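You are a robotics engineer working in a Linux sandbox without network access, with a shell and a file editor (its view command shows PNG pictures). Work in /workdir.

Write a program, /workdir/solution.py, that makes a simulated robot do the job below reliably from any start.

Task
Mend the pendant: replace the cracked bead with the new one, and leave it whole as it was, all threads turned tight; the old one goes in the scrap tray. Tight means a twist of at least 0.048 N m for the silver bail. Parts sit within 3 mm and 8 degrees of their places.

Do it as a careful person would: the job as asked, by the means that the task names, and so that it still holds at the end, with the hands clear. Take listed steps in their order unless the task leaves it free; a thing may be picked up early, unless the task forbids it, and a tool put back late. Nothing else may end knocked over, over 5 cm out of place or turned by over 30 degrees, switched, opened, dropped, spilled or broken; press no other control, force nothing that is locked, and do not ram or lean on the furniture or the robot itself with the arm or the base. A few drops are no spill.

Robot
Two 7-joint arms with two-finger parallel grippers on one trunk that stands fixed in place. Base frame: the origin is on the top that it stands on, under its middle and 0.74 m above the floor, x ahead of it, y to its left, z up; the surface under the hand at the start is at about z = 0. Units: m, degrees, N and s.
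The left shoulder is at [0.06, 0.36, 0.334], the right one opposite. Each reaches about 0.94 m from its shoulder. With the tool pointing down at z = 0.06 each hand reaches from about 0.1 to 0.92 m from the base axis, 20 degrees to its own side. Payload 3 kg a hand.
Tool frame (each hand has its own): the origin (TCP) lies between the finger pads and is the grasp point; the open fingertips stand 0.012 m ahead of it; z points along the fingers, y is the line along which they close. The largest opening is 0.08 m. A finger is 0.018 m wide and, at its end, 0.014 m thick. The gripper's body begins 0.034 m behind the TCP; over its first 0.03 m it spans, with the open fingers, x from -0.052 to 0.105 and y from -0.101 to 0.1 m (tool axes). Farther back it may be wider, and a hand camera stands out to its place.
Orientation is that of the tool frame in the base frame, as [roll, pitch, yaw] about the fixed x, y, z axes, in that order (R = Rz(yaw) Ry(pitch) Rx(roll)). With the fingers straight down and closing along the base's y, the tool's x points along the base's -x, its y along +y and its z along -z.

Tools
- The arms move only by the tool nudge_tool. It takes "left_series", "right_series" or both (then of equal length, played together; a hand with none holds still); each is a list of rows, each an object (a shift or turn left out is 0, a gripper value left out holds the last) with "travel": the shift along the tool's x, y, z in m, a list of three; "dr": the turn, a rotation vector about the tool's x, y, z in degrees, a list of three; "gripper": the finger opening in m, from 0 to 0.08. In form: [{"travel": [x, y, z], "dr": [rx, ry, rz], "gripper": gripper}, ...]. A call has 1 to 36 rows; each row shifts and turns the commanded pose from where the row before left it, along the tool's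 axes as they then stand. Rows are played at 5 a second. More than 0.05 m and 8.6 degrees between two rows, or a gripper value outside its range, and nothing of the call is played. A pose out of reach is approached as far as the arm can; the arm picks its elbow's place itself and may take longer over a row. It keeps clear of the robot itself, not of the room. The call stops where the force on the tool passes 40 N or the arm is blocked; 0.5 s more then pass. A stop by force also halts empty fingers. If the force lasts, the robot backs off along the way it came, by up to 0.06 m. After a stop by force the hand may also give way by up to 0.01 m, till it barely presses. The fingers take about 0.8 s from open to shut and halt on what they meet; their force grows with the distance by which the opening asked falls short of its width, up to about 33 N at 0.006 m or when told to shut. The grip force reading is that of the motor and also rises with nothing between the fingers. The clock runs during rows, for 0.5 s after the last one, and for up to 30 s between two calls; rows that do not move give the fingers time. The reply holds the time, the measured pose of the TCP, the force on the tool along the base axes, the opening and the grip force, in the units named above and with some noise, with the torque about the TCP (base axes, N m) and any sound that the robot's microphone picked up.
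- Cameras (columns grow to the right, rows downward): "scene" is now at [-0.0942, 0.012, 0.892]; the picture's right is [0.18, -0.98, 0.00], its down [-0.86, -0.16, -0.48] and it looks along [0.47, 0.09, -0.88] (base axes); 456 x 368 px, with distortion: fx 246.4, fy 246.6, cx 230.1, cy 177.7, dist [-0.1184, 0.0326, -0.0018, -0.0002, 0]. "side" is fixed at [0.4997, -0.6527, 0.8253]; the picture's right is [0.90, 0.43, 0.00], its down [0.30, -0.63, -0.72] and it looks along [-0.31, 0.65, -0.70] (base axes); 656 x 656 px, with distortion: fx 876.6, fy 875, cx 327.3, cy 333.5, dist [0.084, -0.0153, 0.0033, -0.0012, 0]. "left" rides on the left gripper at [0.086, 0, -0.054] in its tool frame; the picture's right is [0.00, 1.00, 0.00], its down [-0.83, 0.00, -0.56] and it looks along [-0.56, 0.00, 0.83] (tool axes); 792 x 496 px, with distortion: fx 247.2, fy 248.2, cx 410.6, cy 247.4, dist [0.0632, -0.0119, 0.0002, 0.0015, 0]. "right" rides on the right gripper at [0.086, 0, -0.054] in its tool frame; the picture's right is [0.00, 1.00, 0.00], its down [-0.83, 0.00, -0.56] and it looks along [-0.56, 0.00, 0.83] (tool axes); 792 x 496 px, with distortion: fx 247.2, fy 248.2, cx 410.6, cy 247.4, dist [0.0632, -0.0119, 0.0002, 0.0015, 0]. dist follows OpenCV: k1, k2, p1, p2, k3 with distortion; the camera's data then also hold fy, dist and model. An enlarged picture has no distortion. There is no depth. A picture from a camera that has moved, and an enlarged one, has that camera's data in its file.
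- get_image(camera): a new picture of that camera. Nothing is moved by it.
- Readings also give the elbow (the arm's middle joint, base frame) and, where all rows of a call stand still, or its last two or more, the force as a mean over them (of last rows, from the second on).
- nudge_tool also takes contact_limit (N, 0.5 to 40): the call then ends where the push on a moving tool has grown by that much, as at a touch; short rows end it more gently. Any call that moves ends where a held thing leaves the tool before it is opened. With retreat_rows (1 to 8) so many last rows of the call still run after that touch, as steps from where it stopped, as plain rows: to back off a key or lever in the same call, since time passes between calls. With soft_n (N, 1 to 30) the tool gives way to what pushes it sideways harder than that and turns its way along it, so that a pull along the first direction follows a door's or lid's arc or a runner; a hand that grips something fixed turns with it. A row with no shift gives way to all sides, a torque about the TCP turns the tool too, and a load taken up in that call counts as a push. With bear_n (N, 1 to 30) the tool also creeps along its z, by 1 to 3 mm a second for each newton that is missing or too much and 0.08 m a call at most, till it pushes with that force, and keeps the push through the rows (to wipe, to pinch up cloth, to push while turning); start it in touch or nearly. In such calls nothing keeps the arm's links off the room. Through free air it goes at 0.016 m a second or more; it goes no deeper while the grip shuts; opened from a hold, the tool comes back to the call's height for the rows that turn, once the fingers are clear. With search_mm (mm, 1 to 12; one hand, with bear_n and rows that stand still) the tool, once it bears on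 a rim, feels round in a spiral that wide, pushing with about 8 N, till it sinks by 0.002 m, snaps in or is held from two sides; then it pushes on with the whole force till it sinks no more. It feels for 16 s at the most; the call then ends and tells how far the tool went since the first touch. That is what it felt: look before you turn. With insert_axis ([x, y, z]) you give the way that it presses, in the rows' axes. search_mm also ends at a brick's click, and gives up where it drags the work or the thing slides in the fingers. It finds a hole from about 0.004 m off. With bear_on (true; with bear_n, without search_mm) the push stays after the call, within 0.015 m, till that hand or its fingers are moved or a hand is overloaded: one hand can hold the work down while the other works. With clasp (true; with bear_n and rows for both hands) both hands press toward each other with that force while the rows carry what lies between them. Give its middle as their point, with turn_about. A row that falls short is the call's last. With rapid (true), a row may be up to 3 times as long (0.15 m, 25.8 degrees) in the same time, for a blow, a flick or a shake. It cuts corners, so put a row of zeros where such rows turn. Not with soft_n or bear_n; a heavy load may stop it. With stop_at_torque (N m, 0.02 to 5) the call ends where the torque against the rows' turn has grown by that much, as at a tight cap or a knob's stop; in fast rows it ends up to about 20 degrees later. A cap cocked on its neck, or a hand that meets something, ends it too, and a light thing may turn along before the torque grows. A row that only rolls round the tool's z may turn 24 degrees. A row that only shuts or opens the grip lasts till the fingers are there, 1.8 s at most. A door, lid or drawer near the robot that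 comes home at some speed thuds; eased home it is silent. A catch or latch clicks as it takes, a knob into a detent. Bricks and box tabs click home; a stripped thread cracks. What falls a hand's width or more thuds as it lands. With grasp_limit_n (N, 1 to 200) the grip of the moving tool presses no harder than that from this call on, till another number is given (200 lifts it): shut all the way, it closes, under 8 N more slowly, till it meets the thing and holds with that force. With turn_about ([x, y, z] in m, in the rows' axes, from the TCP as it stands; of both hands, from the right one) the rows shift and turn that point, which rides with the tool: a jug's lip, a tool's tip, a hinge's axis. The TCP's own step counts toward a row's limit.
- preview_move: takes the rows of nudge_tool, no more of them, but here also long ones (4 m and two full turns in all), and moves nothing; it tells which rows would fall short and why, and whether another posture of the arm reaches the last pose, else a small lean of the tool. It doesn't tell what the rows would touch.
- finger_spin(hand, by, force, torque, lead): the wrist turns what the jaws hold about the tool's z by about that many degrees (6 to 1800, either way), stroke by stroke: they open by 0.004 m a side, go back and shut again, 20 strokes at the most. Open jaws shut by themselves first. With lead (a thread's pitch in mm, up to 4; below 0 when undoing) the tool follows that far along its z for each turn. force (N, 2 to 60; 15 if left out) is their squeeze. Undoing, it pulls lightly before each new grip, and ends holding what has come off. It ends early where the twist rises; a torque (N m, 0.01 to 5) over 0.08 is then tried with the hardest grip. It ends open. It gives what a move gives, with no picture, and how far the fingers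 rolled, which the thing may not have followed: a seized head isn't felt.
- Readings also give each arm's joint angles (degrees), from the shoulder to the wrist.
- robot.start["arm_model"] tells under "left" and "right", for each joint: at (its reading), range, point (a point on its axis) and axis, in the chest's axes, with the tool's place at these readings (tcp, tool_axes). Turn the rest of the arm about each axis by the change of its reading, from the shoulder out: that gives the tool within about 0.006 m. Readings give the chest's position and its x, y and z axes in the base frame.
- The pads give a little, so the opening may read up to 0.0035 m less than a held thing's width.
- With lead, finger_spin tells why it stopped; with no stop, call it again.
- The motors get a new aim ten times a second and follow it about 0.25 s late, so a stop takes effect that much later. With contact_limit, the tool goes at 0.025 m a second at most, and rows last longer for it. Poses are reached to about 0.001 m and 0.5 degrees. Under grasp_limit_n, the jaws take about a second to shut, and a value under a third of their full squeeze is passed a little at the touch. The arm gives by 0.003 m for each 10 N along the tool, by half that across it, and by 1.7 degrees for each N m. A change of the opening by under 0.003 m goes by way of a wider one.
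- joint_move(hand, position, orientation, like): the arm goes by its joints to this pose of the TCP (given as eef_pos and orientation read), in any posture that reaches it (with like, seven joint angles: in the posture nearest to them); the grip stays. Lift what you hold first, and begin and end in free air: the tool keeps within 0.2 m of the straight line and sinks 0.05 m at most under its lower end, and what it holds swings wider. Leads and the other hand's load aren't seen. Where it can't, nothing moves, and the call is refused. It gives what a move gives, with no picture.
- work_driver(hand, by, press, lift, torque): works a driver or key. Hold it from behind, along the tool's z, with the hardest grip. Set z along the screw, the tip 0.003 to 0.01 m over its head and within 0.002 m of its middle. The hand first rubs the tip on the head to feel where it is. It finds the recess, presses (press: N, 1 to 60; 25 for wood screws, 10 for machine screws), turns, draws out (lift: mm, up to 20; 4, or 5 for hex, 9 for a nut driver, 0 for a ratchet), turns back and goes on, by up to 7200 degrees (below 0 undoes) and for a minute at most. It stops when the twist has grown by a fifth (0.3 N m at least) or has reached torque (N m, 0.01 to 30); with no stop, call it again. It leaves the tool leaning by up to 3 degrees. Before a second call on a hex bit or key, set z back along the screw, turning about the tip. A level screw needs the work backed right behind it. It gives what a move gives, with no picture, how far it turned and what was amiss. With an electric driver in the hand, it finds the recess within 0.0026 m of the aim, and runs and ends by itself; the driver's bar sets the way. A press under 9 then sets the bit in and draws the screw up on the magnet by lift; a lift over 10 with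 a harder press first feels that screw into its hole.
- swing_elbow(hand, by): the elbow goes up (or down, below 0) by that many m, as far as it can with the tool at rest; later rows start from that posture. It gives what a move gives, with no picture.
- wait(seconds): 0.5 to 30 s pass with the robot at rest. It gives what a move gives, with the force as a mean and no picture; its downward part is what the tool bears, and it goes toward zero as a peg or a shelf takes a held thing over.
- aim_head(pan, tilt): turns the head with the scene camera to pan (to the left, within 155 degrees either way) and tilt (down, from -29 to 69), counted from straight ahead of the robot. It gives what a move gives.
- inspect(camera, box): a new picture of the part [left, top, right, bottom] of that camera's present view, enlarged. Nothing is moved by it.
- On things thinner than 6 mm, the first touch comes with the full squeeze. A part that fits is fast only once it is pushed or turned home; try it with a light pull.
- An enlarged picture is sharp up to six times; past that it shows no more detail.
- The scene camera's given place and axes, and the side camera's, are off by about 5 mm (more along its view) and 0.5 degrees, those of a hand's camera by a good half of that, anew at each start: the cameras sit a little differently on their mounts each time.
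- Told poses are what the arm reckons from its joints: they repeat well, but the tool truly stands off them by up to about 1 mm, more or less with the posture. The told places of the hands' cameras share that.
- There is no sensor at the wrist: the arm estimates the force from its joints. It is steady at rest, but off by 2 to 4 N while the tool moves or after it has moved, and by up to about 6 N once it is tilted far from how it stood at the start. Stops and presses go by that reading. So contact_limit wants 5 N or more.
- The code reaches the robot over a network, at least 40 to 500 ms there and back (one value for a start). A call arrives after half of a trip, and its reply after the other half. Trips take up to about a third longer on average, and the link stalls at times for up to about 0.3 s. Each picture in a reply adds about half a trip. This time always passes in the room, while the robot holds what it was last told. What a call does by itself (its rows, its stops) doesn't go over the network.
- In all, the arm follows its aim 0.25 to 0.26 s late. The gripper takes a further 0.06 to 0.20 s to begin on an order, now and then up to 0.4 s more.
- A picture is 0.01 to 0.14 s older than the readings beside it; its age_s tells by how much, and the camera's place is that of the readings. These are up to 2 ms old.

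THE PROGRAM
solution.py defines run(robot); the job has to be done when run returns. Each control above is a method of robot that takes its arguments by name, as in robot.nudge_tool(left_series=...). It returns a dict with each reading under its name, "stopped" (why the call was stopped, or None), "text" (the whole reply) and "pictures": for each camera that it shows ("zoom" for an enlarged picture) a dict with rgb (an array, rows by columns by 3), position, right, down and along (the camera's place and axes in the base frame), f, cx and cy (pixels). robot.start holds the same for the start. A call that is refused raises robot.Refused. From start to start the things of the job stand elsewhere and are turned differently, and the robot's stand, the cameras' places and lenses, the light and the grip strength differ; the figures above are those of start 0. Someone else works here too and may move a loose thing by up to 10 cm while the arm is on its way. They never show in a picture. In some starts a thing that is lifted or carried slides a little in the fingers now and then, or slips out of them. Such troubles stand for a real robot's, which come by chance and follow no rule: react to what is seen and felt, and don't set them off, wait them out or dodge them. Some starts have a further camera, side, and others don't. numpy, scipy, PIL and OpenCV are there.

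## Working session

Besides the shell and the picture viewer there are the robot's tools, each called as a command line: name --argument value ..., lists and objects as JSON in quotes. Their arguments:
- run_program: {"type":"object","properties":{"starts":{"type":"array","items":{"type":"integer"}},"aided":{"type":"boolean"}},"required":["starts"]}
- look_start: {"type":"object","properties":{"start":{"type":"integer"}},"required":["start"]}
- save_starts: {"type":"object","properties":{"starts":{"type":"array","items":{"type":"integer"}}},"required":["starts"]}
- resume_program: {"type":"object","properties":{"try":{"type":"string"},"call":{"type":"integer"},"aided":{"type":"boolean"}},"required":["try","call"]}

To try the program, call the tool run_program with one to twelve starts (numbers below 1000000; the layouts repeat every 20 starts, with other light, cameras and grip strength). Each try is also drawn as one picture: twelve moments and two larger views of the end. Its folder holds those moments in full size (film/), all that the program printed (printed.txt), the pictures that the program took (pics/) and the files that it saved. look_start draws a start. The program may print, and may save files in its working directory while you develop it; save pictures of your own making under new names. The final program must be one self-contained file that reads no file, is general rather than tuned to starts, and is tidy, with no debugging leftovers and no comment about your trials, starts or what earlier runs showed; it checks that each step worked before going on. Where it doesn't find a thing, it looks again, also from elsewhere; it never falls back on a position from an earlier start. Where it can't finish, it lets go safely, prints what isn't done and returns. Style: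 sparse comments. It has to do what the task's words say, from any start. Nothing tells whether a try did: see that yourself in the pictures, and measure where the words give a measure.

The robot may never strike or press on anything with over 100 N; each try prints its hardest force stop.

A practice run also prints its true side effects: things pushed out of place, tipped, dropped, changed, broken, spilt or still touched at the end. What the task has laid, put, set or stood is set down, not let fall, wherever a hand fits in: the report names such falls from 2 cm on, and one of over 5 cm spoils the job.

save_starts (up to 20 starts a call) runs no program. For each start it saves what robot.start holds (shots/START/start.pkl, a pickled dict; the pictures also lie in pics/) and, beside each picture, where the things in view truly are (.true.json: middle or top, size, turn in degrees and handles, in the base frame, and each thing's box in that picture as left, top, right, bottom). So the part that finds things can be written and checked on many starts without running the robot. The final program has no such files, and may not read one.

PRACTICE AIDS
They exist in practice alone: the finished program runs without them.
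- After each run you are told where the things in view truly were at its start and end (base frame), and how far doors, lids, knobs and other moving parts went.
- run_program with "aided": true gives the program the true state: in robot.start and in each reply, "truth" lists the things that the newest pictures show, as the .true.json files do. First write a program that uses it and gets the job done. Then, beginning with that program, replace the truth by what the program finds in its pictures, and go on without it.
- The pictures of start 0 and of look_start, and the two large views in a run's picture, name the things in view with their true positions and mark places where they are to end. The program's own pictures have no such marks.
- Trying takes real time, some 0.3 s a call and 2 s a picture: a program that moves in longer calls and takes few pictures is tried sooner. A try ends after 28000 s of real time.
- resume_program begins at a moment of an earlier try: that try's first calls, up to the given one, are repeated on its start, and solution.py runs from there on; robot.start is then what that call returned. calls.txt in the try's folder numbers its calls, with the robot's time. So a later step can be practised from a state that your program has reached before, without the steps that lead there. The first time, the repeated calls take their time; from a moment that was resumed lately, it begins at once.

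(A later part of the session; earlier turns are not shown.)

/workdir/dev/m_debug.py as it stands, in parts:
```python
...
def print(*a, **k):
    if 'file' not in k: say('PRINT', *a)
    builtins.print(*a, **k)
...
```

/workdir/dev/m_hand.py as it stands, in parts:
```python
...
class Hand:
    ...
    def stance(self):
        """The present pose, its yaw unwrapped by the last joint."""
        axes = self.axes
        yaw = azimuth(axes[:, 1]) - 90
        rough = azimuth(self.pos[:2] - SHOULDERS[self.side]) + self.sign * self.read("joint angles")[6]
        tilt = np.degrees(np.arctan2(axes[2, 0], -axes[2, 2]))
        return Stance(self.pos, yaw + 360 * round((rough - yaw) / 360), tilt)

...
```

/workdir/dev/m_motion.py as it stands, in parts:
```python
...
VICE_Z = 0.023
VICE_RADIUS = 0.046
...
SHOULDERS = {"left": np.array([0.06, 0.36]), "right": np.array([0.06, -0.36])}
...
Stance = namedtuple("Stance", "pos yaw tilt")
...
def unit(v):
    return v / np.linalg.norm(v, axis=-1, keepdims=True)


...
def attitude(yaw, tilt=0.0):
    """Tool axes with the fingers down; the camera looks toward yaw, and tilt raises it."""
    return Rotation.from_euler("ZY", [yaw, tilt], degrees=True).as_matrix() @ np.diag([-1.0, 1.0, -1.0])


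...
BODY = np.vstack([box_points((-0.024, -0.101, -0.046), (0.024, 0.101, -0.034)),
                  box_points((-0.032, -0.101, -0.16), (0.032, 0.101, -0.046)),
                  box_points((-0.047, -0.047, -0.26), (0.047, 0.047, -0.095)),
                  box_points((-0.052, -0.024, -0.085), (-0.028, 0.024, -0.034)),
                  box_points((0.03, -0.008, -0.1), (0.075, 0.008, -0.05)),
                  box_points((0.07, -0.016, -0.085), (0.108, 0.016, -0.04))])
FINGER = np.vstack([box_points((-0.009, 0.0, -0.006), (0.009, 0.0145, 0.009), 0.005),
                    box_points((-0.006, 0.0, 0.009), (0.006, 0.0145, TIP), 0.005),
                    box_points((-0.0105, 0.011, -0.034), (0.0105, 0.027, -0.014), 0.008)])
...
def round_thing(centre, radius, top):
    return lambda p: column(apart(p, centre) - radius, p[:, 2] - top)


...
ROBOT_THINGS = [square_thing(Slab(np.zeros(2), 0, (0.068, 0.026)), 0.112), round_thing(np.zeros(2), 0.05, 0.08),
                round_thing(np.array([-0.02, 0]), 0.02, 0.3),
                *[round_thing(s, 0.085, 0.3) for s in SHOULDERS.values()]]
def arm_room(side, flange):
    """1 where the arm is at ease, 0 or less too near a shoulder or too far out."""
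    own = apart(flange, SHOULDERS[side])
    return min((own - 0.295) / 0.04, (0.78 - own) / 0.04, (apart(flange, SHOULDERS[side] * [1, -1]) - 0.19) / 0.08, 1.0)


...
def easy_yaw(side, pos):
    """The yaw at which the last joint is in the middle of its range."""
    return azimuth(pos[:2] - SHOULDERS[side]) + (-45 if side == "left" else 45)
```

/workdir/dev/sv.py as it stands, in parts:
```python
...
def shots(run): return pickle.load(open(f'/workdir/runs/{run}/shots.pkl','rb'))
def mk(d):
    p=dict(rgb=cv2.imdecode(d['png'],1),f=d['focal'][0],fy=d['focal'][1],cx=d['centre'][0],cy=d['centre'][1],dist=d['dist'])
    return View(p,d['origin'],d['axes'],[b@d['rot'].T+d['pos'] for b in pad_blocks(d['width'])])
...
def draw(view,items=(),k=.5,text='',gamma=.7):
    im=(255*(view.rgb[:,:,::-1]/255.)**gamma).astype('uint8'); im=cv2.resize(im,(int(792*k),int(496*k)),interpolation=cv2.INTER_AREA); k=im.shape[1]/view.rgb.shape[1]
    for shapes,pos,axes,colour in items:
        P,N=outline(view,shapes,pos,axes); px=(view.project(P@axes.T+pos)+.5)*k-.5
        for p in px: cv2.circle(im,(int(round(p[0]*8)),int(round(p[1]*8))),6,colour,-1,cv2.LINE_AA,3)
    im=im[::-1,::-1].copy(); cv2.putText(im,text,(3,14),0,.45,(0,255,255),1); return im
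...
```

```bash
cd /workdir/dev; cat -n m_job.py | sed -n 290,560p; cat m_debug.py; cat odd.py sv.py
```

```text
   290	        hand.go(hand.pos, self.yaw)
   291	        hand.grip(0, GRIP_N)
   292	        hand.play([{"dr": [0, 0, 3]}] * 12)
   293	        hand.grip(0.024)
   294	        firm = "rose" in hand.spin(by=30, torque=TORQUE)
   295	        height = self.sight_bail()
   296	        if firm and height is not None and abs(height - self.seated) < 0.0013:
   297	            self.bail.state = "tight"
   298	
   299	    def take_off(self, part):
   300	        self.over_pin(self.yaw)
   301	        hand, middle = self.hand, self.pin + part.seat * UP
   302	        stance = Stance(middle + part.hold * UP, self.yaw, 0.0)
   303	        if stance.pos[2] < self.pin[2] - PALM:
   304	            stance = Stance(middle - attitude(self.yaw, 40) @ [-0.002, 0, 0.007], self.yaw, 40.0)
   305	        hand.go(np.r_[stance.pos[:2], hand.pos[2]], stance.yaw, stance.tilt, opening=2 * part.radius + 0.013)
   306	        self.close_on(part, stance, middle, np.eye(3))
   307	        hand.rise(self.pin[2] + HOVER, 0.05)
   308	
   309	    def grasps(self, hand, part):
   310	        """Stances for taking a loose part; one that lies is taken so that tilting the hand stands it up."""
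   311	        floor = part.pos[2] - part.depth(part.axes)
   312	
   313	        def stance(yaw, tilt):
   314	            return Stance(np.r_[part.pos[:2], max(part.pos[2] + part.hold, floor + 0.002 + tip_depth(tilt))], yaw, tilt)
   315	
   316	        if part.upright:
   317	            return [(stance(yaw, tilt), cost + (0.7 + abs(tilt) / 100) * (tilt != 0))
   318	                    for yaw, cost in self.yaws(hand, part.pos) for tilt in (0, 15, 30, -15)]
   319	        found = []
   320	        for half in range(-3, 4):
   321	            yaw = azimuth(part.axes[:, 2]) + 180 * half
   322	            for tilt in TILTS if abs(yaw - easy_yaw(hand.side, part.pos)) < 150 else ():
   323	                swings = tilt - TILTS[0], TILTS[-1] - tilt
   324	                found.append((stance(yaw, tilt), -(swings[half % 2] if part is self.bail else max(swings)) / 30))
   325	        return found
   326	
   327	    def plan_pick(self, part, wanted):
   328	        things = self.things(part, part.pos[2] - part.depth(part.axes))
   329	        for spare in (0.013, 0.007):
   330	            for hand in sorted(self.hands, key=lambda h: h is not wanted):
   331	                stance = self.choose(hand, self.grasps(hand, part), 2 * part.radius + spare, things)
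   332	                if stance:
   333	                    return stance, 2 * part.radius + spare
   334	        raise Trouble(f"there is no room to take the {part.name}")
   335	
   336	    def pick(self, part, wanted):
   337	        stance, opening = self.plan_pick(part, wanted)
   338	        hand, pos, axis = self.hand, part.pos, part.axes[:, 2]
   339	        hand.travel(stance.pos + 0.03 * UP, stance.yaw, stance.tilt, opening)
   340	        if not self.measure(part, pos):
   341	            self.find(part)
   342	        elif np.linalg.norm(part.pos - pos) < 0.004 and abs(part.axes[:, 2] @ axis) > 0.98:
   343	            stance = stance._replace(pos=stance.pos + part.pos - pos)
   344	            hand.go(stance.pos + 0.02 * UP)
   345	            self.close_on(part, stance, part.pos, part.axes)
   346	            hand.rise(stance.pos[2] + 0.02, 0.05)
   347	
   348	    def placing(self, part, point, yaw, tilt):
   349	        """The stance in which the held part stands at point."""
   350	        axes = attitude(yaw, tilt)
   351	        offset = axes @ self.grasp
   352	        height = max(part.depth(axes @ self.grasp_axes) - offset[2] - 0.0005, tip_depth(tilt) + 0.001)
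   353	        return Stance(np.r_[point[:2] - offset[:2], point[2] + height], yaw, tilt)
   354	
   355	    def set_down(self, part, stance, opening):
   356	        hand = self.hand
   357	        hand.go(stance.pos + 0.02 * UP)
   358	        hand.lower(stance.pos, 7)
   359	        middle, part.turn = hand.pos + hand.axes @ self.grasp, azimuth(hand.axes @ self.grasp_axes[:, 0])
   360	        hand.grip(opening)
   361	        part.state = "lost"
   362	        hand.rise(hand.pos[2] + 0.03, 0.08)
   363	        self.measure(part, middle, 0.008)
   364	
   365	    def park(self, part, wanted):
   366	        """Stands the held part on a free spot of the board, within reach of the hand that is wanted next."""
   367	        hand, things = self.hand, self.things(part, BOARD_Z)
   368	        ups = np.array([(attitude(0, tilt) @ self.grasp_axes)[2, 2] for tilt in TILTS])
   369	        tilt = TILTS[(ups if part is self.bail else np.abs(ups)).argmax()]
   370	        spots = AREA[::10, ::10].reshape(-1, 2)
   371	        spots = np.c_[spots, np.full(len(spots), BOARD_Z)][outside(self.board, spots) < -0.02]
   372	        gaps = np.min([thing(spots) for thing in things + [square_thing(self.tray, 0.028)]], 0)
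   373	        worth = (np.minimum(gaps / 0.045, 1) + 4 * np.minimum(apart(spots, np.zeros(2)), 0.19)
   374	                 - 3 * np.abs(apart(spots, self.pin) - 0.12)
   375	                 + [min(arm_room(h.side, spot) for h in (hand, wanted)) for spot in spots])
   376	        best = np.argsort(-worth)[:16:2]
   377	        stances = [(self.placing(part, spots[i], yaw, tilt), cost - worth[i])
   378	                   for i in best if gaps[i] > 0.02 for yaw, cost in self.yaws(hand, spots[i])]
   379	        opening = 2 * part.radius + 0.013
   380	        stance = self.choose(hand, stances, opening, things)
   381	        if not stance:
   382	            raise Trouble(f"there is no room to put the {part.name} down")
   383	        hand.travel(stance.pos + 0.03 * UP, stance.yaw, stance.tilt)
   384	        self.set_down(part, stance, opening)
   385	
   386	    def scrap(self, part):
   387	        hand, tray = self.hand, self.tray
   388	        middle = np.r_[tray.centre, TRAY_FLOOR]
   389	        stances = [(self.placing(part, middle + BOARD_Z * UP, yaw, tilt), cost + abs(tilt - 20) / 100)
   390	                   for yaw, cost in self.yaws(hand, middle) for tilt in (0, 15, 25)]
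   391	        opening = 2 * part.radius + 0.005
   392	        stance = self.choose(hand, stances, opening, self.things(part, BOARD_Z))
   393	        if not stance:
   394	            self.scrapper = self.hands[hand is self.hands[0]]
   395	            return self.park(part, self.scrapper)
   396	        hand.travel(stance.pos + 0.11 * UP, stance.yaw, stance.tilt)
   397	        seen = find_tray(hand.look(), self.base)
   398	        if not seen:
   399	            self.survey()
   400	            return
   401	        self.tray = seen
   402	        if apart(seen.centre, tray.centre) < 0.008:
   403	            hand.go(stance.pos + np.r_[seen.centre - tray.centre, 0.03])
   404	            self.set_down(part, self.placing(part, np.r_[seen.centre, TRAY_FLOOR], stance.yaw, stance.tilt), opening)
   405	
   406	    def sits_well(self, part, view):
   407	        """Whether the held part is still where it was taken; notes where exactly."""
   408	        hand = self.hand
   409	        expected = hand.pos + hand.axes @ self.grasp
   410	        pos, _, score = fit_level([view], part.shapes, expected)
   411	        if score < 0.45 or np.linalg.norm(pos - expected) > 0.002:
   412	            return False
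   413	        self.grasp = hand.axes.T @ ((pos + expected) / 2 - hand.pos)
   414	        return True
   415	
   416	    def bail_yaw(self):
   417	        """The hand's yaw at which the held bail faces as it did when it came off."""
   418	        easy = easy_yaw(self.hand.side, self.pin)
   419	        off = (180 - easy - azimuth(attitude(0) @ self.grasp_axes[:, 0])) % 360 - 180
   420	        return easy + (off if abs(off) < 140 else off - np.copysign(180, off))
   421	
   422	    def thread(self, part):
   423	        hand = self.hand
   424	        if hand is not self.worker or (attitude(0) @ self.grasp_axes)[2, 2] < 0.99:
   425	            return self.park(part, self.worker)
   426	        yaw = self.bail_yaw() if part is self.bail else self.yaw
   427	        for shift in (0, 0.0012, -0.0012, 0.0024, -0.0024):
   428	            view = self.over_pin(yaw)
   429	            self.check_hold(part)
   430	            if not self.sits_well(part, view):
   431	                return self.park(part, self.worker)
   432	            level = self.pin - hand.axes @ self.grasp + shift * heading(yaw)
   433	            touch = level[2] + part.height / 2
   434	            end = np.r_[level[:2], max(level[2] + part.seat + 0.002 * (part is self.bail), self.pin[2] - PALM)]
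   435	            hand.go(np.r_[level[:2], touch + 0.003], speed=0.05)
   436	            if hand.lower(end, 7) > 0.0015:
   437	                hand.lower(end, 12 if hand.pos[2] < touch - 0.004 else 7)
   438	            self.check_hold(part)
   439	            if hand.pos[2] < touch - (0.0015 if part is self.bail else 0.003):
   440	                break
   441	            hand.rise(self.pin[2] + HOVER, 0.05)
   442	        else:
   443	            return self.park(part, self.worker)
   444	        if part is self.bail:
   445	            part.state = "pin"
   446	            hand.spin(by=720, lead=PITCH, torque=TORQUE)
   447	            return
   448	        hand.grip(2 * part.radius + 0.013)
   449	        part.state = "lost"
   450	        hand.rise(self.pin[2] + HOVER, 0.06)
   451	        if self.on_seat(part):
   452	            part.state = "pin"
   453	
   454	    def check_hold(self, part):
   455	        if part.state == "held" and not self.holds(part):
   456	            raise Trouble(f"the {part.name} has left the fingers")
   457	
   458	    def step(self, part, goal):
   459	        self.check_hold(part)
   460	        if part.state == "lost":
   461	            self.locate(part)
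   462	        elif part.state in ("pin", "tight"):
   463	            if part is not self.bail:
   464	                self.take_off(part)
   465	            elif goal == "tight":
   466	                self.tighten()
   467	            else:
   468	                self.unscrew()
   469	        elif part.state != "held":
   470	            self.pick(part, self.scrapper if goal == "tray" else self.worker)
   471	        elif goal == "loose":
   472	            self.park(part, self.worker)
   473	        elif goal == "tray":
   474	            self.scrap(part)
   475	        else:
   476	            self.thread(part)
   477	
   478	    def recover(self, part):
   479	        hand = self.hand
   480	        hand.reply = hand.robot.wait(seconds=1.5)
   481	        if part.state == "held" and not self.holds(part):
   482	            part.state = "lost"
   483	        if part.state != "held":
   484	            hand.grip(max(hand.width, 2 * part.radius + 0.007))
   485	        hand.rise(speed=0.08)
   486	
   487	    def bring(self, part, goal):
   488	        """Takes one step after another till the part is where it should be."""
   489	        troubles, unsettled = 0, False
   490	        for _ in range(30):
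   491	            try:
   492	                if unsettled:
   493	                    self.recover(part)
   494	                    unsettled = False
   495	                if part.state == goal:
   496	                    return
   497	                self.step(part, goal)
   498	            except Trouble as trouble:
   499	                print(f"{part.name}: {trouble}")
   500	                troubles, unsettled = troubles + 1, True
   501	                if troubles > 6:
   502	                    break
   503	        raise Trouble(f"the {part.name} could not be brought to its place")
   504	
   505	    def prepare(self):
   506	        for hand in self.hands:
   507	            known = hand.calibrate()
   508	            hand.go_home()
   509	            if not known and not hand.calibrate():
   510	                print(f"the {hand.side} camera is taken to sit as built")
   511	        self.find(self.new)
   512	        needs = ((self.pin, 1), (self.tray.centre + [0.05, 0], 0.2), (self.new.pos, 0.1))
   513	        self.worker = self.scrapper = max(self.hands, key=lambda hand: sum(
   514	            weight * max(arm_room(hand.side, point), -1) for point, weight in needs))
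   515	
   516	    def mend(self):
   517	        self.prepare()
   518	        for part in (self.bail, *self.beads):
   519	            self.bring(part, "loose")
   520	        self.bring(self.cracked, "tray")
   521	        for part in (self.new, *self.beads[::-1]):
   522	            self.bring(part, "pin")
   523	        self.bring(self.bail, "tight")
   524	
   525	    def leave(self):
   526	        """Lets go of whatever is held and takes the hand away."""
   527	        try:
   528	            for part in self.parts:
   529	                if part.state == "held" and self.holds(part):
   530	                    self.park(part, self.hand)
   531	            self.hand.grip(max(self.hand.width, 0.03))
   532	            self.hand.go_home()
   533	        except Trouble as trouble:
   534	            print(trouble)
   535	
   536	
   537	def run(robot):
   538	    job = Job(robot)
   539	    try:
   540	        job.mend()
   541	        print("The pendant is mended.")
   542	    except (Trouble, robot.Refused) as trouble:
   543	        print(f"Not done: {trouble}.", *(f"The {part.name} is {part.state}." for part in job.parts))
   544	    job.leave()


# ================================================================ development only
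import pickle, time, functools
np.set_printoptions(precision=4, suppress=True, linewidth=220, floatmode='fixed')
TRUTH, SHOTS, NOW = {}, [], {'t': 0, 'tag': ''}
NAMES = {'bail': 'silver bail'}
class Spy:
    def __init__(self, robot): self._r = robot; self.start = robot.start; self.Refused = robot.Refused; self._see(robot.start)
    def _see(self, r):
        for t in r.get('truth', []) or []:
            if 'centre' in t: TRUTH[t['name']] = dict(t, at=r.get('time'))
        NOW['t'] = r.get('time', NOW['t'])
    def __getattr__(self, name):
        f = getattr(self._r, name)
        def call(**k):
            r = f(**k); self._see(r)
            if name == 'preview_move':
                if 'every row' not in r['text']: say('preview', r['text'][:170])
                return r
            if r.get('stopped') or name in ('finger_spin', 'swing_elbow'):
                s = k.get('hand') or ('left' if 'left_series' in k else 'right')
                say(name, {a: b for a, b in k.items() if 'series' not in a}, r[s + '_eef_pos'], r[s + '_contact_force'], 'w', r[s + '_width'], 'rolled', r.get('fingers rolled'), '|', str(r.get('stopped'))[:90])
            for s in ('left', 'right'):
                if s + '_elbow' in r and r[s + '_elbow'][2] < 0.49 and s + '_series' in k: say('LOW ELBOW', s, r[s + '_elbow'], r[s + '_eef_pos'])
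            return r
        return call
def say(*a):
    with open('log.txt', 'a') as f: print(f"{NOW['t']:6.1f}", *a, file=f)
def truth_of(part):
    t = TRUTH.get(NAMES.get(part.name, part.name))
    return '' if t is None else f"true {t['centre']} tilt {t['tilt']} yaw {t['yaw']}"
def wrap(owner, name, after=None, before=None):
    f = getattr(owner, name) if isinstance(owner, type) else owner[name]
    def g(*a, **k):
        if before: before(*a, **k)
        r = f(*a, **k)
        if after: after(r, *a, **k)
        return r
    setattr(owner, name, g) if isinstance(owner, type) else owner.__setitem__(name, g)
FITS = []
def _fit(r, views, shapes, pos, *a, **k): FITS.append((r, pos))
wrap(globals(), 'fit_level', _fit)
def last():
    (p, R, s), g = max(FITS, key=lambda f: f[0][2]) if FITS else ((0, 0, 0), 0); n = len(FITS); FITS.clear()
    return f"fit {p} score {s:.2f} moved {np.round((p - g) * 1000, 1).tolist() if n else ''} n={n} up {np.round(R[:, 2], 2).tolist() if n else ''}"
def _look(v, self, *a, **k):
    ok, jpg = cv2.imencode('.png', v.rgb)
    SHOTS.append(dict(t=NOW['t'], tag=NOW['tag'], side=self.side, png=jpg, origin=v.origin, axes=v.axes, focal=v.focal, centre=v.centre, dist=v.dist, pos=self.pos, rot=self.axes, width=self.width, truth=dict(TRUTH), point=a[0] if a else None))
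wrap(Hand, 'look', _look)
wrap(Hand, 'calibrate', lambda r, h: say('calibrate', h.side, r, h.lens))
def _step(j, part, goal): NOW['tag'] = f'{part.name}|{part.state}|{goal}'; say('STEP', part.name, part.state, '->', goal)
wrap(Job, 'step', before=_step)
wrap(Bench, 'survey', lambda r, j: say('survey board', j.board.centre, j.board.half, 'tray', j.tray.centre, 'pin', j.pin, 'leaf', j.leaflet and j.leaflet.centre))
COL = []
_hc = Part.has_colour
def hc(self, view, pos, axes, base):
    pixels = view.project(0.8 * self.shapes[-1] @ axes.T + pos)
    tone = np.median(tones(sample(view.rgb, pixels[None])[0]), 0) - base
    COL[:] = [np.round(tone.astype(float), 2).tolist(), round(float(np.linalg.norm((tone - self.tone) / TONE_SPREAD)), 1)]
    return _hc(self, view, pos, axes, base)
Part.has_colour = hc
def col():
    c = list(COL); COL.clear(); return c
wrap(Bench, 'measure', lambda r, j, part, *a: say('  measure', part.name, r, last(), col(), truth_of(part)))
wrap(Bench, 'sight', lambda r, j, *a: say('  sight', last(), TRUTH.get('pendant vice', {}).get('centre'), truth_of(j.bail)))
wrap(Bench, 'sight_bail', lambda r, j: say('  bail', r, col()))
wrap(Bench, 'over_pin', lambda r, j, y: FITS and say('  pin', round(y), last(), TRUTH.get('pendant vice', {}).get('centre')))
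wrap(Bench, 'on_seat', lambda r, j, part: say('  on_seat', r, last(), col(), truth_of(part)))
wrap(Job, 'sits_well', lambda r, j, part, v: say('  sits_well', r, last(), j.grasp, truth_of(part), 'tcp', j.hand.pos))
wrap(Job, 'choose', lambda r, j, hand, st, o, th: say('  choose', hand.side, r and (r.pos, round(float(r.yaw)), r.tilt, 'room', round(float(room_for(hand.side, r, o, th)), 2))))
wrap(Job, 'note_grasp', lambda r, j, part, *a: say('  grasp', part.name, 'w', j.hand.width, j.grasp))
wrap(Hand, 'lower', lambda r, h, *a: say('  lower short', round(r * 1000, 1), h.pos, h.read('contact_force').round(1).tolist()))
_run = run
import builtins
def print(*a, **k):
    if 'file' not in k: say('PRINT', *a)
    builtins.print(*a, **k)
def run(robot):
    t = time.time()
    try: (globals().get('experiment') or _run)(Spy(robot))
    finally:
        pickle.dump(SHOTS, open('shots.pkl', 'wb')); builtins.print('sim', NOW['t']); say('END; cpu', round(time.process_time()), 'wall', round(time.time() - t))
import sys,re,glob
# prints the unusual lines of logs
for f in sorted(glob.glob(f'/workdir/runs/{sys.argv[1]}*/log.txt'),key=lambda f:int(re.search(r'start(\d+)',f)[1])):
    print('==',f.split('/')[-2]); steps=[]
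    for l in open(f):
        l=l.rstrip(); m=re.search(r'score (\d\.\d+)',l); mv=re.search(r'moved \[([-\d.]+), ([-\d.]+)',l)
        odd=any(k in l for k in('False','None [','PRINT','LOW','preview','swing','left the tool','blocked','END')) or l.endswith('None') and 'finger_spin' not in l and ' pin ' not in l
        if m and float(m[1])<.54: odd=True
        if mv and max(abs(float(mv[1])),abs(float(mv[2])))>(1.0 if 'sits_well' in l or ' pin ' in l else 3.5): odd=True
        r=re.search(r"'room', ([\d.]+)",l)
        if r and float(r[1])<.45: odd=True
        s=re.search(r'lower short ([-\d.]+)',l)
        if s and float(s[1])>2 and 'tray' not in steps[-1]: odd=True
        if 'STEP' in l:
            k=l[12:]
            if k in steps and 'bail pin' not in k or 'lost' in k: odd=True
            steps.append(k)
        if 'mended' in l: odd=False
        if odd: print(re.sub(r' +',' ',l)[:int(sys.argv[2]) if len(sys.argv)>2 else 230])
import pickle,sys,numpy as np,cv2,time
np.set_printoptions(precision=4,suppress=True,linewidth=200)
for m in ('m_motion','m_fit','m_shapes','m_survey','m_hand','m_job'): exec(open(f'/workdir/dev/{m}.py').read())
def shots(run): return pickle.load(open(f'/workdir/runs/{run}/shots.pkl','rb'))
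def mk(d):
    p=dict(rgb=cv2.imdecode(d['png'],1),f=d['focal'][0],fy=d['focal'][1],cx=d['centre'][0],cy=d['centre'][1],dist=d['dist'])
    return View(p,d['origin'],d['axes'],[b@d['rot'].T+d['pos'] for b in pad_blocks(d['width'])])
def at(run,t,k=0): return [d for d in shots(run) if abs(d['t']-t)<.06][k]
def draw(view,items=(),k=.5,text='',gamma=.7):
    im=(255*(view.rgb[:,:,::-1]/255.)**gamma).astype('uint8'); im=cv2.resize(im,(int(792*k),int(496*k)),interpolation=cv2.INTER_AREA); k=im.shape[1]/view.rgb.shape[1]
    for shapes,pos,axes,colour in items:
        P,N=outline(view,shapes,pos,axes); px=(view.project(P@axes.T+pos)+.5)*k-.5
        for p in px: cv2.circle(im,(int(round(p[0]*8)),int(round(p[1]*8))),6,colour,-1,cv2.LINE_AA,3)
    im=im[::-1,::-1].copy(); cv2.putText(im,text,(3,14),0,.45,(0,255,255),1); return im
def sheet(ims,cols,name='a'):
    ims=list(ims)
    while len(ims)%cols: ims.append(np.zeros_like(ims[0]))
    cv2.imwrite(f'/workdir/dev/{name}.png',np.vstack([np.hstack(ims[i:i+cols]) for i in range(0,len(ims),cols)]))
G=(0,255,0); RED=(0,0,255); I3=np.eye(3)
```

```bash
cd /workdir; cat runs/020_start4/log.txt | cut -c1-260 | sed -n 1,200p | tail -n 60; ls runs/020_start4; cat runs/020_start4/printed.txt | tail -30
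```

```text
 235.4   lower short 1.0 [ 0.2106 -0.0194  0.1138] [-0.2, 0.4, -0.2]
 237.6   grasp amber bead w 0.0169 [-0.0001 -0.0000  0.0078]
 239.8 STEP amber bead held -> loose
 239.8   choose left (array([0.2350, 0.0601, 0.0218]), -105, 0, 'room', 0.98)
 250.3 nudge_tool {'contact_limit': 7} [0.235, 0.0596, 0.0222] [-0.1, -0.5, 0.8] w 0.0169 rolled None | stopped in row 7 (left hand): the force on the tool changed by as much as was asked; the c
 250.3   lower short 0.4 [0.2350 0.0596 0.0222] [-0.1, -0.5, 0.8]
 253.2   measure amber bead True fit [0.2351 0.0599 0.0145] score 0.75 moved [0.1, 0.3, 0.0] n=1 up [-0.0, 0.0, 1.0] [[0.66, -1.0, 0.01], 0.6] true [0.235, 0.06, 0.015] tilt 0 yaw -176.0
 253.2 STEP cracked bead pin -> tray
 260.3   pin -15 fit [ 0.2103 -0.0192  0.1398] score 0.65 moved [-0.3, 0.4, 0.0] n=1 up [0.0, -0.0, 1.0] [0.21, -0.02, 0.074]
 267.4   lower short 0.1 [ 0.2135 -0.0199  0.0975] [-1.2, 0.1, 0.0]
 269.8   grasp cracked bead w 0.0209 [-0.0018 -0.0000  0.0073]
 272.4 STEP cracked bead held -> tray
 272.4   choose left (array([ 0.3001, -0.1463,  0.0296]), -30, 15, 'room', 0.9)
 282.5 nudge_tool {'contact_limit': 7} [0.3007, -0.1456, 0.0282] [0.5, 0.8, 0.3] w 0.0209 rolled None | stopped in row 6 (left hand): the force on the tool changed by as much as was asked; the c
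 282.5   lower short 6.6 [ 0.3007 -0.1456  0.0282] [0.5, 0.8, 0.3]
 285.1   measure cracked bead True fit [ 0.3091 -0.1480  0.0190] score 0.54 moved [7.6, -2.0, 0.0] n=57 up [0.94, -0.34, -0.0] [[-0.11, -0.36, 0.33], 2.0] true [0.31, -0.149, 0.017] tilt 9 yaw -92.0
 285.1 STEP new bead loose -> pin
 285.1   choose left None
 285.1   choose right None
 285.1   choose left None
 285.1   choose right None
 285.1 PRINT new bead: there is no room to take the new bead
 294.3 STEP new bead loose -> pin
 294.3   choose left None
 294.3   choose right None
 294.3   choose left None
 294.3   choose right None
 294.3 PRINT new bead: there is no room to take the new bead
 298.3 STEP new bead loose -> pin
 298.3   choose left None
 298.3   choose right None
 298.3   choose left None
 298.3   choose right None
 298.3 PRINT new bead: there is no room to take the new bead
 302.2 STEP new bead loose -> pin
 302.2   choose left None
 302.2   choose right None
 302.2   choose left None
 302.2   choose right None
 302.2 PRINT new bead: there is no room to take the new bead
 306.2 STEP new bead loose -> pin
 306.2   choose left None
 306.2   choose right None
 306.2   choose left None
 306.2   choose right None
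 306.2 PRINT new bead: there is no room to take the new bead
 310.2 STEP new bead loose -> pin
 310.2   choose left None
 310.2   choose right None
 310.2   choose left None
 310.2   choose right None
 310.2 PRINT new bead: there is no room to take the new bead
 314.1 STEP new bead loose -> pin
 314.1   choose left None
 314.1   choose right None
 314.1   choose left None
 314.1   choose right None
 314.1 PRINT new bead: there is no room to take the new bead
 314.1 PRINT Not done: the new bead could not be brought to its place. The bail is loose. The pink bead is loose. The black bead is loose. The amber bead is loose. The cracked bead is tray. The new bead is loose.
 321.2 END; cpu 10 wall 515
calls.txt
film
film.png
log.txt
pics
printed.txt
shots.pkl
solution.py
new bead: there is no room to take the new bead
new bead: there is no room to take the new bead
new bead: there is no room to take the new bead
new bead: there is no room to take the new bead
new bead: there is no room to take the new bead
new bead: there is no room to take the new bead
new bead: there is no room to take the new bead
Not done: the new bead could not be brought to its place. The bail is loose. The pink bead is loose. The black bead is loose. The amber bead is loose. The cracked bead is tray. The new bead is loose.
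sim 321.2
```

```bash
cd /workdir; python - <<'E'
import json,glob
for s in range(20):
    fs=glob.glob(f'shots/{s}/**/*.true.json',recursive=True)
    things={}
    for f in fs:
        d=json.load(open(f))
        for t in (d if isinstance(d,list) else d.get('things',d.get('truth',[]))):
            things[t['name']]=t
    if s==0: print(list(things)); print(json.dumps(things,indent=0)[:200])
    g=lambda n:[round(v,3) for v in (things.get(n,{}).get('centre') or things.get(n,{}).get('top') or [])]
    print(s,'vice',g('pendant vice'),'new',g('new bead'),'tray',g('scrap tray'),things.get('scrap tray',{}).get('tilt'))
E
```

```text
['white bead', 'purple bead', 'new bead', 'amber bead', 'black bead', 'pink bead', 'silver bail', 'cracked bead', 'scrap tray', 'pendant leaflet']
{
"white bead": {
"name": "white bead",
"centre": [
0.21,
-0.02,
0.065
],
"size": [
0.014,
0.013,
0.01
],
"yaw": -90.0,
"tilt": 0,
"foot_top_z": [
0.06,
0.07
]
},
"purple bead": {
"name": "purple bead
0 vice [] new [0.169, -0.175, 0.016] tray [0.225, 0.12, 0.012] None
1 vice [] new [0.313, 0.039, 0.008] tray [0.225, 0.22, 0.012] None
2 vice [] new [0.243, -0.232, 0.016] tray [0.225, 0.07, 0.017] 0
3 vice [] new [0.124, -0.068, 0.016] tray [0.225, 0.12, 0.012] None
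4 vice [] new [0.113, -0.012, 0.016] tray [0.298, -0.145, 0.016] 9
5 vice [] new [0.164, -0.212, 0.016] tray [0.225, 0.12, 0.012] None
6 vice [] new [0.176, -0.133, 0.008] tray [0.225, 0.22, 0.012] None
7 vice [] new [0.127, -0.083, 0.016] tray [0.295, -0.126, 0.016] 10
8 vice [] new [0.282, -0.036, 0.016] tray [0.225, 0.22, 0.012] None
9 vice [] new [0.319, -0.193, 0.008] tray [] None
10 vice [] new [0.149, -0.115, 0.016] tray [0.225, 0.22, 0.012] None
11 vice [] new [0.304, -0.11, 0.008] tray [0.225, 0.12, 0.012] None
12 vice [] new [0.286, -0.004, 0.016] tray [0.225, 0.12, 0.012] None
13 vice [] new [0.288, -0.056, 0.016] tray [0.221, -0.249, 0.017] 0
14 vice [] new [0.256, -0.116, 0.016] tray [0.225, 0.12, 0.012] None
15 vice [] new [0.287, 0.076, 0.016] tray [0.202, -0.075, 0.012] None
16 vice [] new [0.123, -0.039, 0.016] tray [0.225, 0.12, 0.012] None
17 vice [] new [0.217, -0.101, 0.016] tray [0.225, 0.12, 0.012] None
18 vice [] new [0.253, -0.167, 0.016] tray [0.225, 0.12, 0.012] None
19 vice [] new [0.203, -0.112, 0.016] tray [0.225, 0.22, 0.017] 0
```

```bash
cd /workdir; head -20 runs/020_start4/log.txt | cut -c1-220; cd dev; cat > t12.py <<'E'
from sv import *
def parts(side,stance,opening,things):
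    axes = attitude(stance.yaw, stance.tilt)
    flange = stance.pos - 0.207 * axes[:, 2]
    room = arm_room(side, flange)
    body = BODY @ axes.T + stance.pos
    finger = FINGER + [0, opening / 2, 0]
    fingers = np.vstack([finger, finger * [1, -1, 1]]) @ axes.T + stance.pos
    wrist = (flange + 0.088 * np.r_[unit(SHOULDERS[side] - flange[:2]), 0.0])[None]
    return room,[t(body).min() for t in things],min(t(wrist)[0]-.06 for t in things),min(t(fingers).min() for t in things)
pin=np.array([.21,-.02,.14]); p=np.array([.113,-.012,.025])
things=[*ROBOT_THINGS[:3],round_thing(pin,.012,.14),round_thing(pin,VICE_RADIUS,VICE_Z)]
for side in ('left','right'):
    print(side,'easy',easy_yaw(side,p))
    for yaw in range(-250,251,10):
        if abs(yaw-easy_yaw(side,p))>165: continue
        out=[]
        for tilt in (-15,0,15,30):
            r,b,w,f=parts(side,Stance(p,yaw,tilt),.035,things)
            if min(b)>-0.005 and r>-.5: out.append(f't{tilt}: arm {r:.1f} body {np.round(np.array(b)*1000).astype(int).tolist()} wr {w*1000:.0f} f {f*1000:.0f}')
        if out: print(yaw,' | '.join(out))
E
python t12.py
```

```text
   0.0 calibrate left True [ 0.0874  0.0005 -0.0534]
   3.0 calibrate right True [ 0.0828  0.0030 -0.0532]
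   9.1 survey board [ 0.1892 -0.0203] [0.2002 0.0998] tray [ 0.2999 -0.1462] pin [ 0.2110 -0.0210  0.1400] leaf [ 0.4210 -0.0383]
   9.1   measure new bead True fit [ 0.1131 -0.0118  0.0160] score 0.83 moved [2.7, 0.3, 0.0] n=1 up [0.0, 0.0, 1.0] [[-0.91, -0.28, 0.25], 2.1] true [0.113, -0.012, 0.016] tilt 0 yaw 138.0
   9.1 STEP bail tight -> loose
  17.2   sight fit [ 0.2101 -0.0197  0.1402] score 0.65 moved [-0.9, 1.3, -1.8] n=1 up [-0.0, -0.0, 1.0] [0.21, -0.02, 0.074] true [0.21, -0.02, 0.145] tilt 0 yaw -90.0
  17.2   bail 0.14023135326657696 [[0.19, -0.4, 0.14], 1.9]
  21.3   lower short 0.1 [ 0.2102 -0.0197  0.1483] [0.4, 1.2, -0.3]
  96.3 finger_spin {'hand': 'left', 'force': 15, 'by': -1800, 'lead': -0.8} [0.2104, -0.0192, 0.1498] [-1.7, 1.1, -0.3] w 0.023 rolled -950.0 | None
  96.3 STEP bail pin -> loose
 105.7   sight fit [ 0.2102 -0.0194  0.1417] score 0.65 moved [0.1, 0.2, -0.5] n=1 up [-0.0, -0.0, 1.0] [0.21, -0.02, 0.074] true [0.21, -0.02, 0.147] tilt 0 yaw 143.0
 105.7   bail 0.14174321203873855 [[0.21, -0.39, 0.26], 1.6]
 109.3   lower short -0.0 [ 0.2104 -0.0196  0.1497] [-0.6, 1.4, 0.1]
 153.8 finger_spin {'hand': 'left', 'force': 15, 'by': -1800, 'lead': -0.8} [0.2098, -0.0192, 0.1562] [0.1, 0.6, -1.3] w 0.014 rolled -590.0 | it has come off its thread and is still held
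 153.8   grasp bail w 0.014 [-0.0000  0.0000  0.0090]
 155.1 STEP bail held -> loose
 155.1   choose left (array([0.2650, 0.0900, 0.0225]), -68, 0, 'room', 1.0)
 165.6   lower short -0.4 [0.2650 0.0901 0.0221] [0.3, 0.5, -0.2]
 168.3   measure bail True fit [0.2652 0.0896 0.0140] score 0.73 moved [0.5, -1.3, 0.0] n=1 up [-0.0, 0.0, 1.0] [[0.16, -0.32, 0.21], 1.7] true [0.265, 0.089, 0.019] tilt 0 yaw -104.0
 168.3 STEP pink bead pin -> loose
left easy -126.8914617319591
-230 t-15: arm 1.0 body [0, 13, 56, -3, 22] wr 60 f 12
-220 t-15: arm 1.0 body [-2, 16, 66, -2, 15] wr 60 f 16
-210 t-15: arm 1.0 body [-3, 16, 66, -1, 13] wr 61 f 21
-200 t-15: arm 1.0 body [-2, 19, 68, -2, 13] wr 64 f 27
-170 t-15: arm 1.0 body [0, 18, 68, -3, 13] wr 80 f 29
-160 t-15: arm 1.0 body [-2, 16, 66, -1, 13] wr 87 f 24
-150 t-15: arm 1.0 body [-3, 16, 66, -3, 14] wr 90 f 17
-140 t-15: arm 1.0 body [-4, 10, 55, -3, 22] wr 92 f 11
-50 t15: arm 1.0 body [-4, 13, 56, -3, 21] wr 60 f 12
30 t15: arm 1.0 body [-2, 7, 43, -3, 21] wr 90 f 17
right easy 126.34046196012426
30 t15: arm 1.0 body [-2, 7, 43, -3, 21] wr 54 f 17
40 t15: arm 1.0 body [-4, 10, 55, -3, 21] wr 54 f 11
130 t-15: arm 0.6 body [0, 13, 56, -3, 22] wr 99 f 12
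140 t-15: arm 0.8 body [-2, 16, 66, -2, 15] wr 91 f 16
150 t-15: arm 1.0 body [-3, 16, 66, -1, 13] wr 84 f 21
160 t-15: arm 1.0 body [-2, 19, 68, -2, 13] wr 77 f 27
190 t-15: arm 1.0 body [0, 18, 68, -3, 13] wr 60 f 29
200 t-15: arm 1.0 body [-2, 16, 66, -1, 13] wr 56 f 24
210 t-15: arm 1.0 body [-3, 16, 66, -3, 14] wr 54 f 17
220 t-15: arm 1.0 body [-4, 10, 55, -3, 22] wr 54 f 11
```

```bash
cd /workdir; ls runs; grep -n "choose" runs/020_start16/log.txt runs/020_start3/log.txt runs/020_start7/log.txt | cut -c1-200 | grep -v "0.9\|1.0)" ; cat runs/014_start4/printed.txt | cut -c1-200 | head -60
```

```text
002_start0
003_start0
004_start0
005_start0
006_start0
007_start0
008_start0
009_start0
010_start0
011_start0
012_start0
013_start0
014_start1
014_start2
014_start3
014_start4
014_start5
014_start6
014_start7
014_start8
015_start2
016_start2
017_start0
018_start0
019_start0
020_start1
020_start10
020_start11
020_start13
020_start15
020_start16
020_start3
020_start4
020_start6
020_start7
020_start8
020_start9
runs/020_start16/log.txt:34: 217.6   choose right (array([0.2648, 0.0449, 0.0217]), 18, 0, 'room', 0.76)
runs/020_start16/log.txt:61: 314.0   choose right (array([ 0.1218, -0.0381,  0.0250]), 164, 0, 'room', 0.14)
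runs/020_start16/log.txt:67: 335.2   choose right (array([ 0.1226, -0.0386,  0.0250]), 164, 0, 'room', 0.21)
runs/020_start16/log.txt:90: 400.7   choose right (array([0.2648, 0.0454, 0.0220]), 18, 0, 'room', 0.76)
runs/020_start3/log.txt:42: 235.2   choose left (array([ 0.2650, -0.0902,  0.0214]), -81, 0, 'room', 0.81)
runs/020_start3/log.txt:60: 289.4   choose left (array([0.2273, 0.1208, 0.0285]), 0, 25, 'room', 0.86)
runs/020_start3/log.txt:65: 301.1   choose left (array([ 0.1243, -0.0673,  0.0250]), 4, 0, 'room', 0.59)
runs/020_start3/log.txt:75: 331.2   choose left (array([ 0.2646, -0.0915,  0.0220]), -21, 0, 'room', 0.77)
runs/020_start7/log.txt:50: 263.5   choose left (array([ 0.2977, -0.1285,  0.0300]), -29, 15, 'room', 0.81)
time: 91.8; eef_pos: [0.21, -0.0197, 0.1498]; contact_force: [-0.5, -0.1, -1.2]; mean force: [-0.36, -0.2, -1.17]; ft_torque: [0.07, -0.04, 0.21]; width: 0.023; grip_force: 0.0; fingers rolled: -950.0
time: 135.8; eef_pos: [0.2103, -0.0194, 0.1551]; contact_force: [0.8, -0.2, 0.0]; ft_torque: [-0.01, 0.14, 0.1]; width: 0.014; grip_force: 11.7; fingers rolled: -540.0; strokes: 4; stopped: it has com
  off silver bail t=139.5 w=0.0137 inhand [ 0.6 -0.2  1.9] tilt 0
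  low silver bail t=147.0 w=0.0137 inhand [0.3 0.4 2.1] tilt 0
parked True [0.265 0.15  0.022] -15.6902771978651 silver bail [0.265, 0.15, 0.019] yaw -88.0 tilt 0
  gripped pink bead t=161.5 w=0.013 inhand [0.7 0.1 8.8] tilt 0
  off pink bead t=164.0 w=0.013 inhand [ 0.9 -0.1  9.3] tilt 0
  low pink bead t=170.9 w=0.013 inhand [1.6 0.1 8.6] tilt 0
parked True [ 0.205 -0.19   0.022] -15.230801469708382 pink bead [0.204, -0.19, 0.013] yaw -89.0 tilt 0
  gripped black bead t=185.8 w=0.0151 inhand [-0.7 -0.   8.9] tilt 2
  off black bead t=188.0 w=0.0151 inhand [0.2 0.2 8. ] tilt 1
  low black bead t=194.9 w=0.0151 inhand [-0.3 -0.5  8.4] tilt 1
parked True [ 0.145 -0.15   0.022] -20.537677791974374 black bead [0.145, -0.15, 0.014] yaw -92.0 tilt 0
  gripped amber bead t=209.6 w=0.0169 inhand [0.1 0.4 8. ] tilt 0
  off amber bead t=212.0 w=0.0169 inhand [-0.3  0.1  7.1] tilt 0
  low amber bead t=218.2 w=0.0169 inhand [-0.2  0.2  7.1] tilt 0
parked True [0.185 0.09  0.022] -25.15761089454483 amber bead [0.185, 0.09, 0.015] yaw -98.0 tilt 0
  gripped cracked bead t=238.5 w=0.0209 inhand [-1.6  0.3  7.4] tilt 1
  off cracked bead t=241.5 w=0.0209 inhand [-2. -0.  7.] tilt 1
  low cracked bead t=246.9 w=0.0209 inhand [-1.7 -0.6  7.4] tilt 25
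tray [ 0.2993 -0.1453  0.0287] stopped in row 10 (left hand): the force on the tool changed by as much as was asked; the commanded pose now lies on the row's line, as far along as the tool got
cracked bead [0.315, -0.146, 0.016] yaw -89.0 tilt 9
pick new bead [ 0.113 -0.012  0.025] -0.5745682109282594 -41.89146173195911
  picked new bead t=266.3 w=0.0209 inhand [-0.  -0.2  9.2] tilt 0
  over new bead t=271.6 w=0.0209 inhand [ 0.2 -0.4  9.1] tilt 0
thread new bead True [ 0.2108 -0.0204  0.1072] [-0.6  1.8  0.8]
  on new bead t=276.3 w=0.0209 inhand [0.8 0.2 9.2] tilt 0
new bead [0.21, -0.02, 0.091] yaw 165.0 tilt 0
pick amber bead [0.185 0.09  0.022] 0.8946847782109104 -25.157610894544803
TROUBLE the left hand was stopped: stopped in row 6 (left hand): the arm was blocked (forearm on something outside); the commanded pose is now the measured one
   silver bail [0.265, 0.15, 0.019] yaw -88.0 tilt 0
   pink bead [0.204, -0.19, 0.013] yaw -89.0 tilt 0
   black bead [0.145, -0.15, 0.014] yaw -92.0 tilt 0
   amber bead [0.185, 0.09, 0.015] yaw -98.0 tilt 0
   new bead [0.21, -0.02, 0.091] yaw 165.0 tilt 0
   cracked bead [0.315, -0.146, 0.016] yaw -89.0 tilt 9
```

```bash
cd /workdir; ls shots/4/pics runs/014_start4 runs/014_start4/film; cd dev; python - <<'E'
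from sv import *
d=shots('020_start4')
for i,x in enumerate(d[:6]): print(i,x['t'],x['side'],x['tag'],x['point'])
v=mk(d[2]); im=draw(v,k=1.6)
import glob
cv2.imwrite('a.png',im)
E
```

```text
runs/014_start4:
calls.txt
data.pkl
film
film.png
pics
printed.txt
solution.py

runs/014_start4/film:
00_0s.png
01_16s.png
02_92s.png
03_143s.png
04_161s.png
05_171s.png
06_190s.png
07_202s.png
08_227s.png
09_254s.png
10_269s.png
11_290s.png

shots/4/pics:
000_left.json
000_left.png
000_left.true.json
000_right.json
000_right.png
000_right.true.json
000_scene.json
000_scene.png
000_scene.true.json
000_side.json
000_side.png
000_side.true.json
0 0.0 left  [0.549  0.138  0.3696]
1 3.0 right  [ 0.4926 -0.3231  0.3585]
2 9.1 left  None
3 9.1 left  [ 0.1105 -0.012   0.019 ]
4 14.1 left bail|tight|loose [ 0.211 -0.021  0.15 ]
5 17.2 left bail|tight|loose [ 0.211 -0.021  0.15 ]
```

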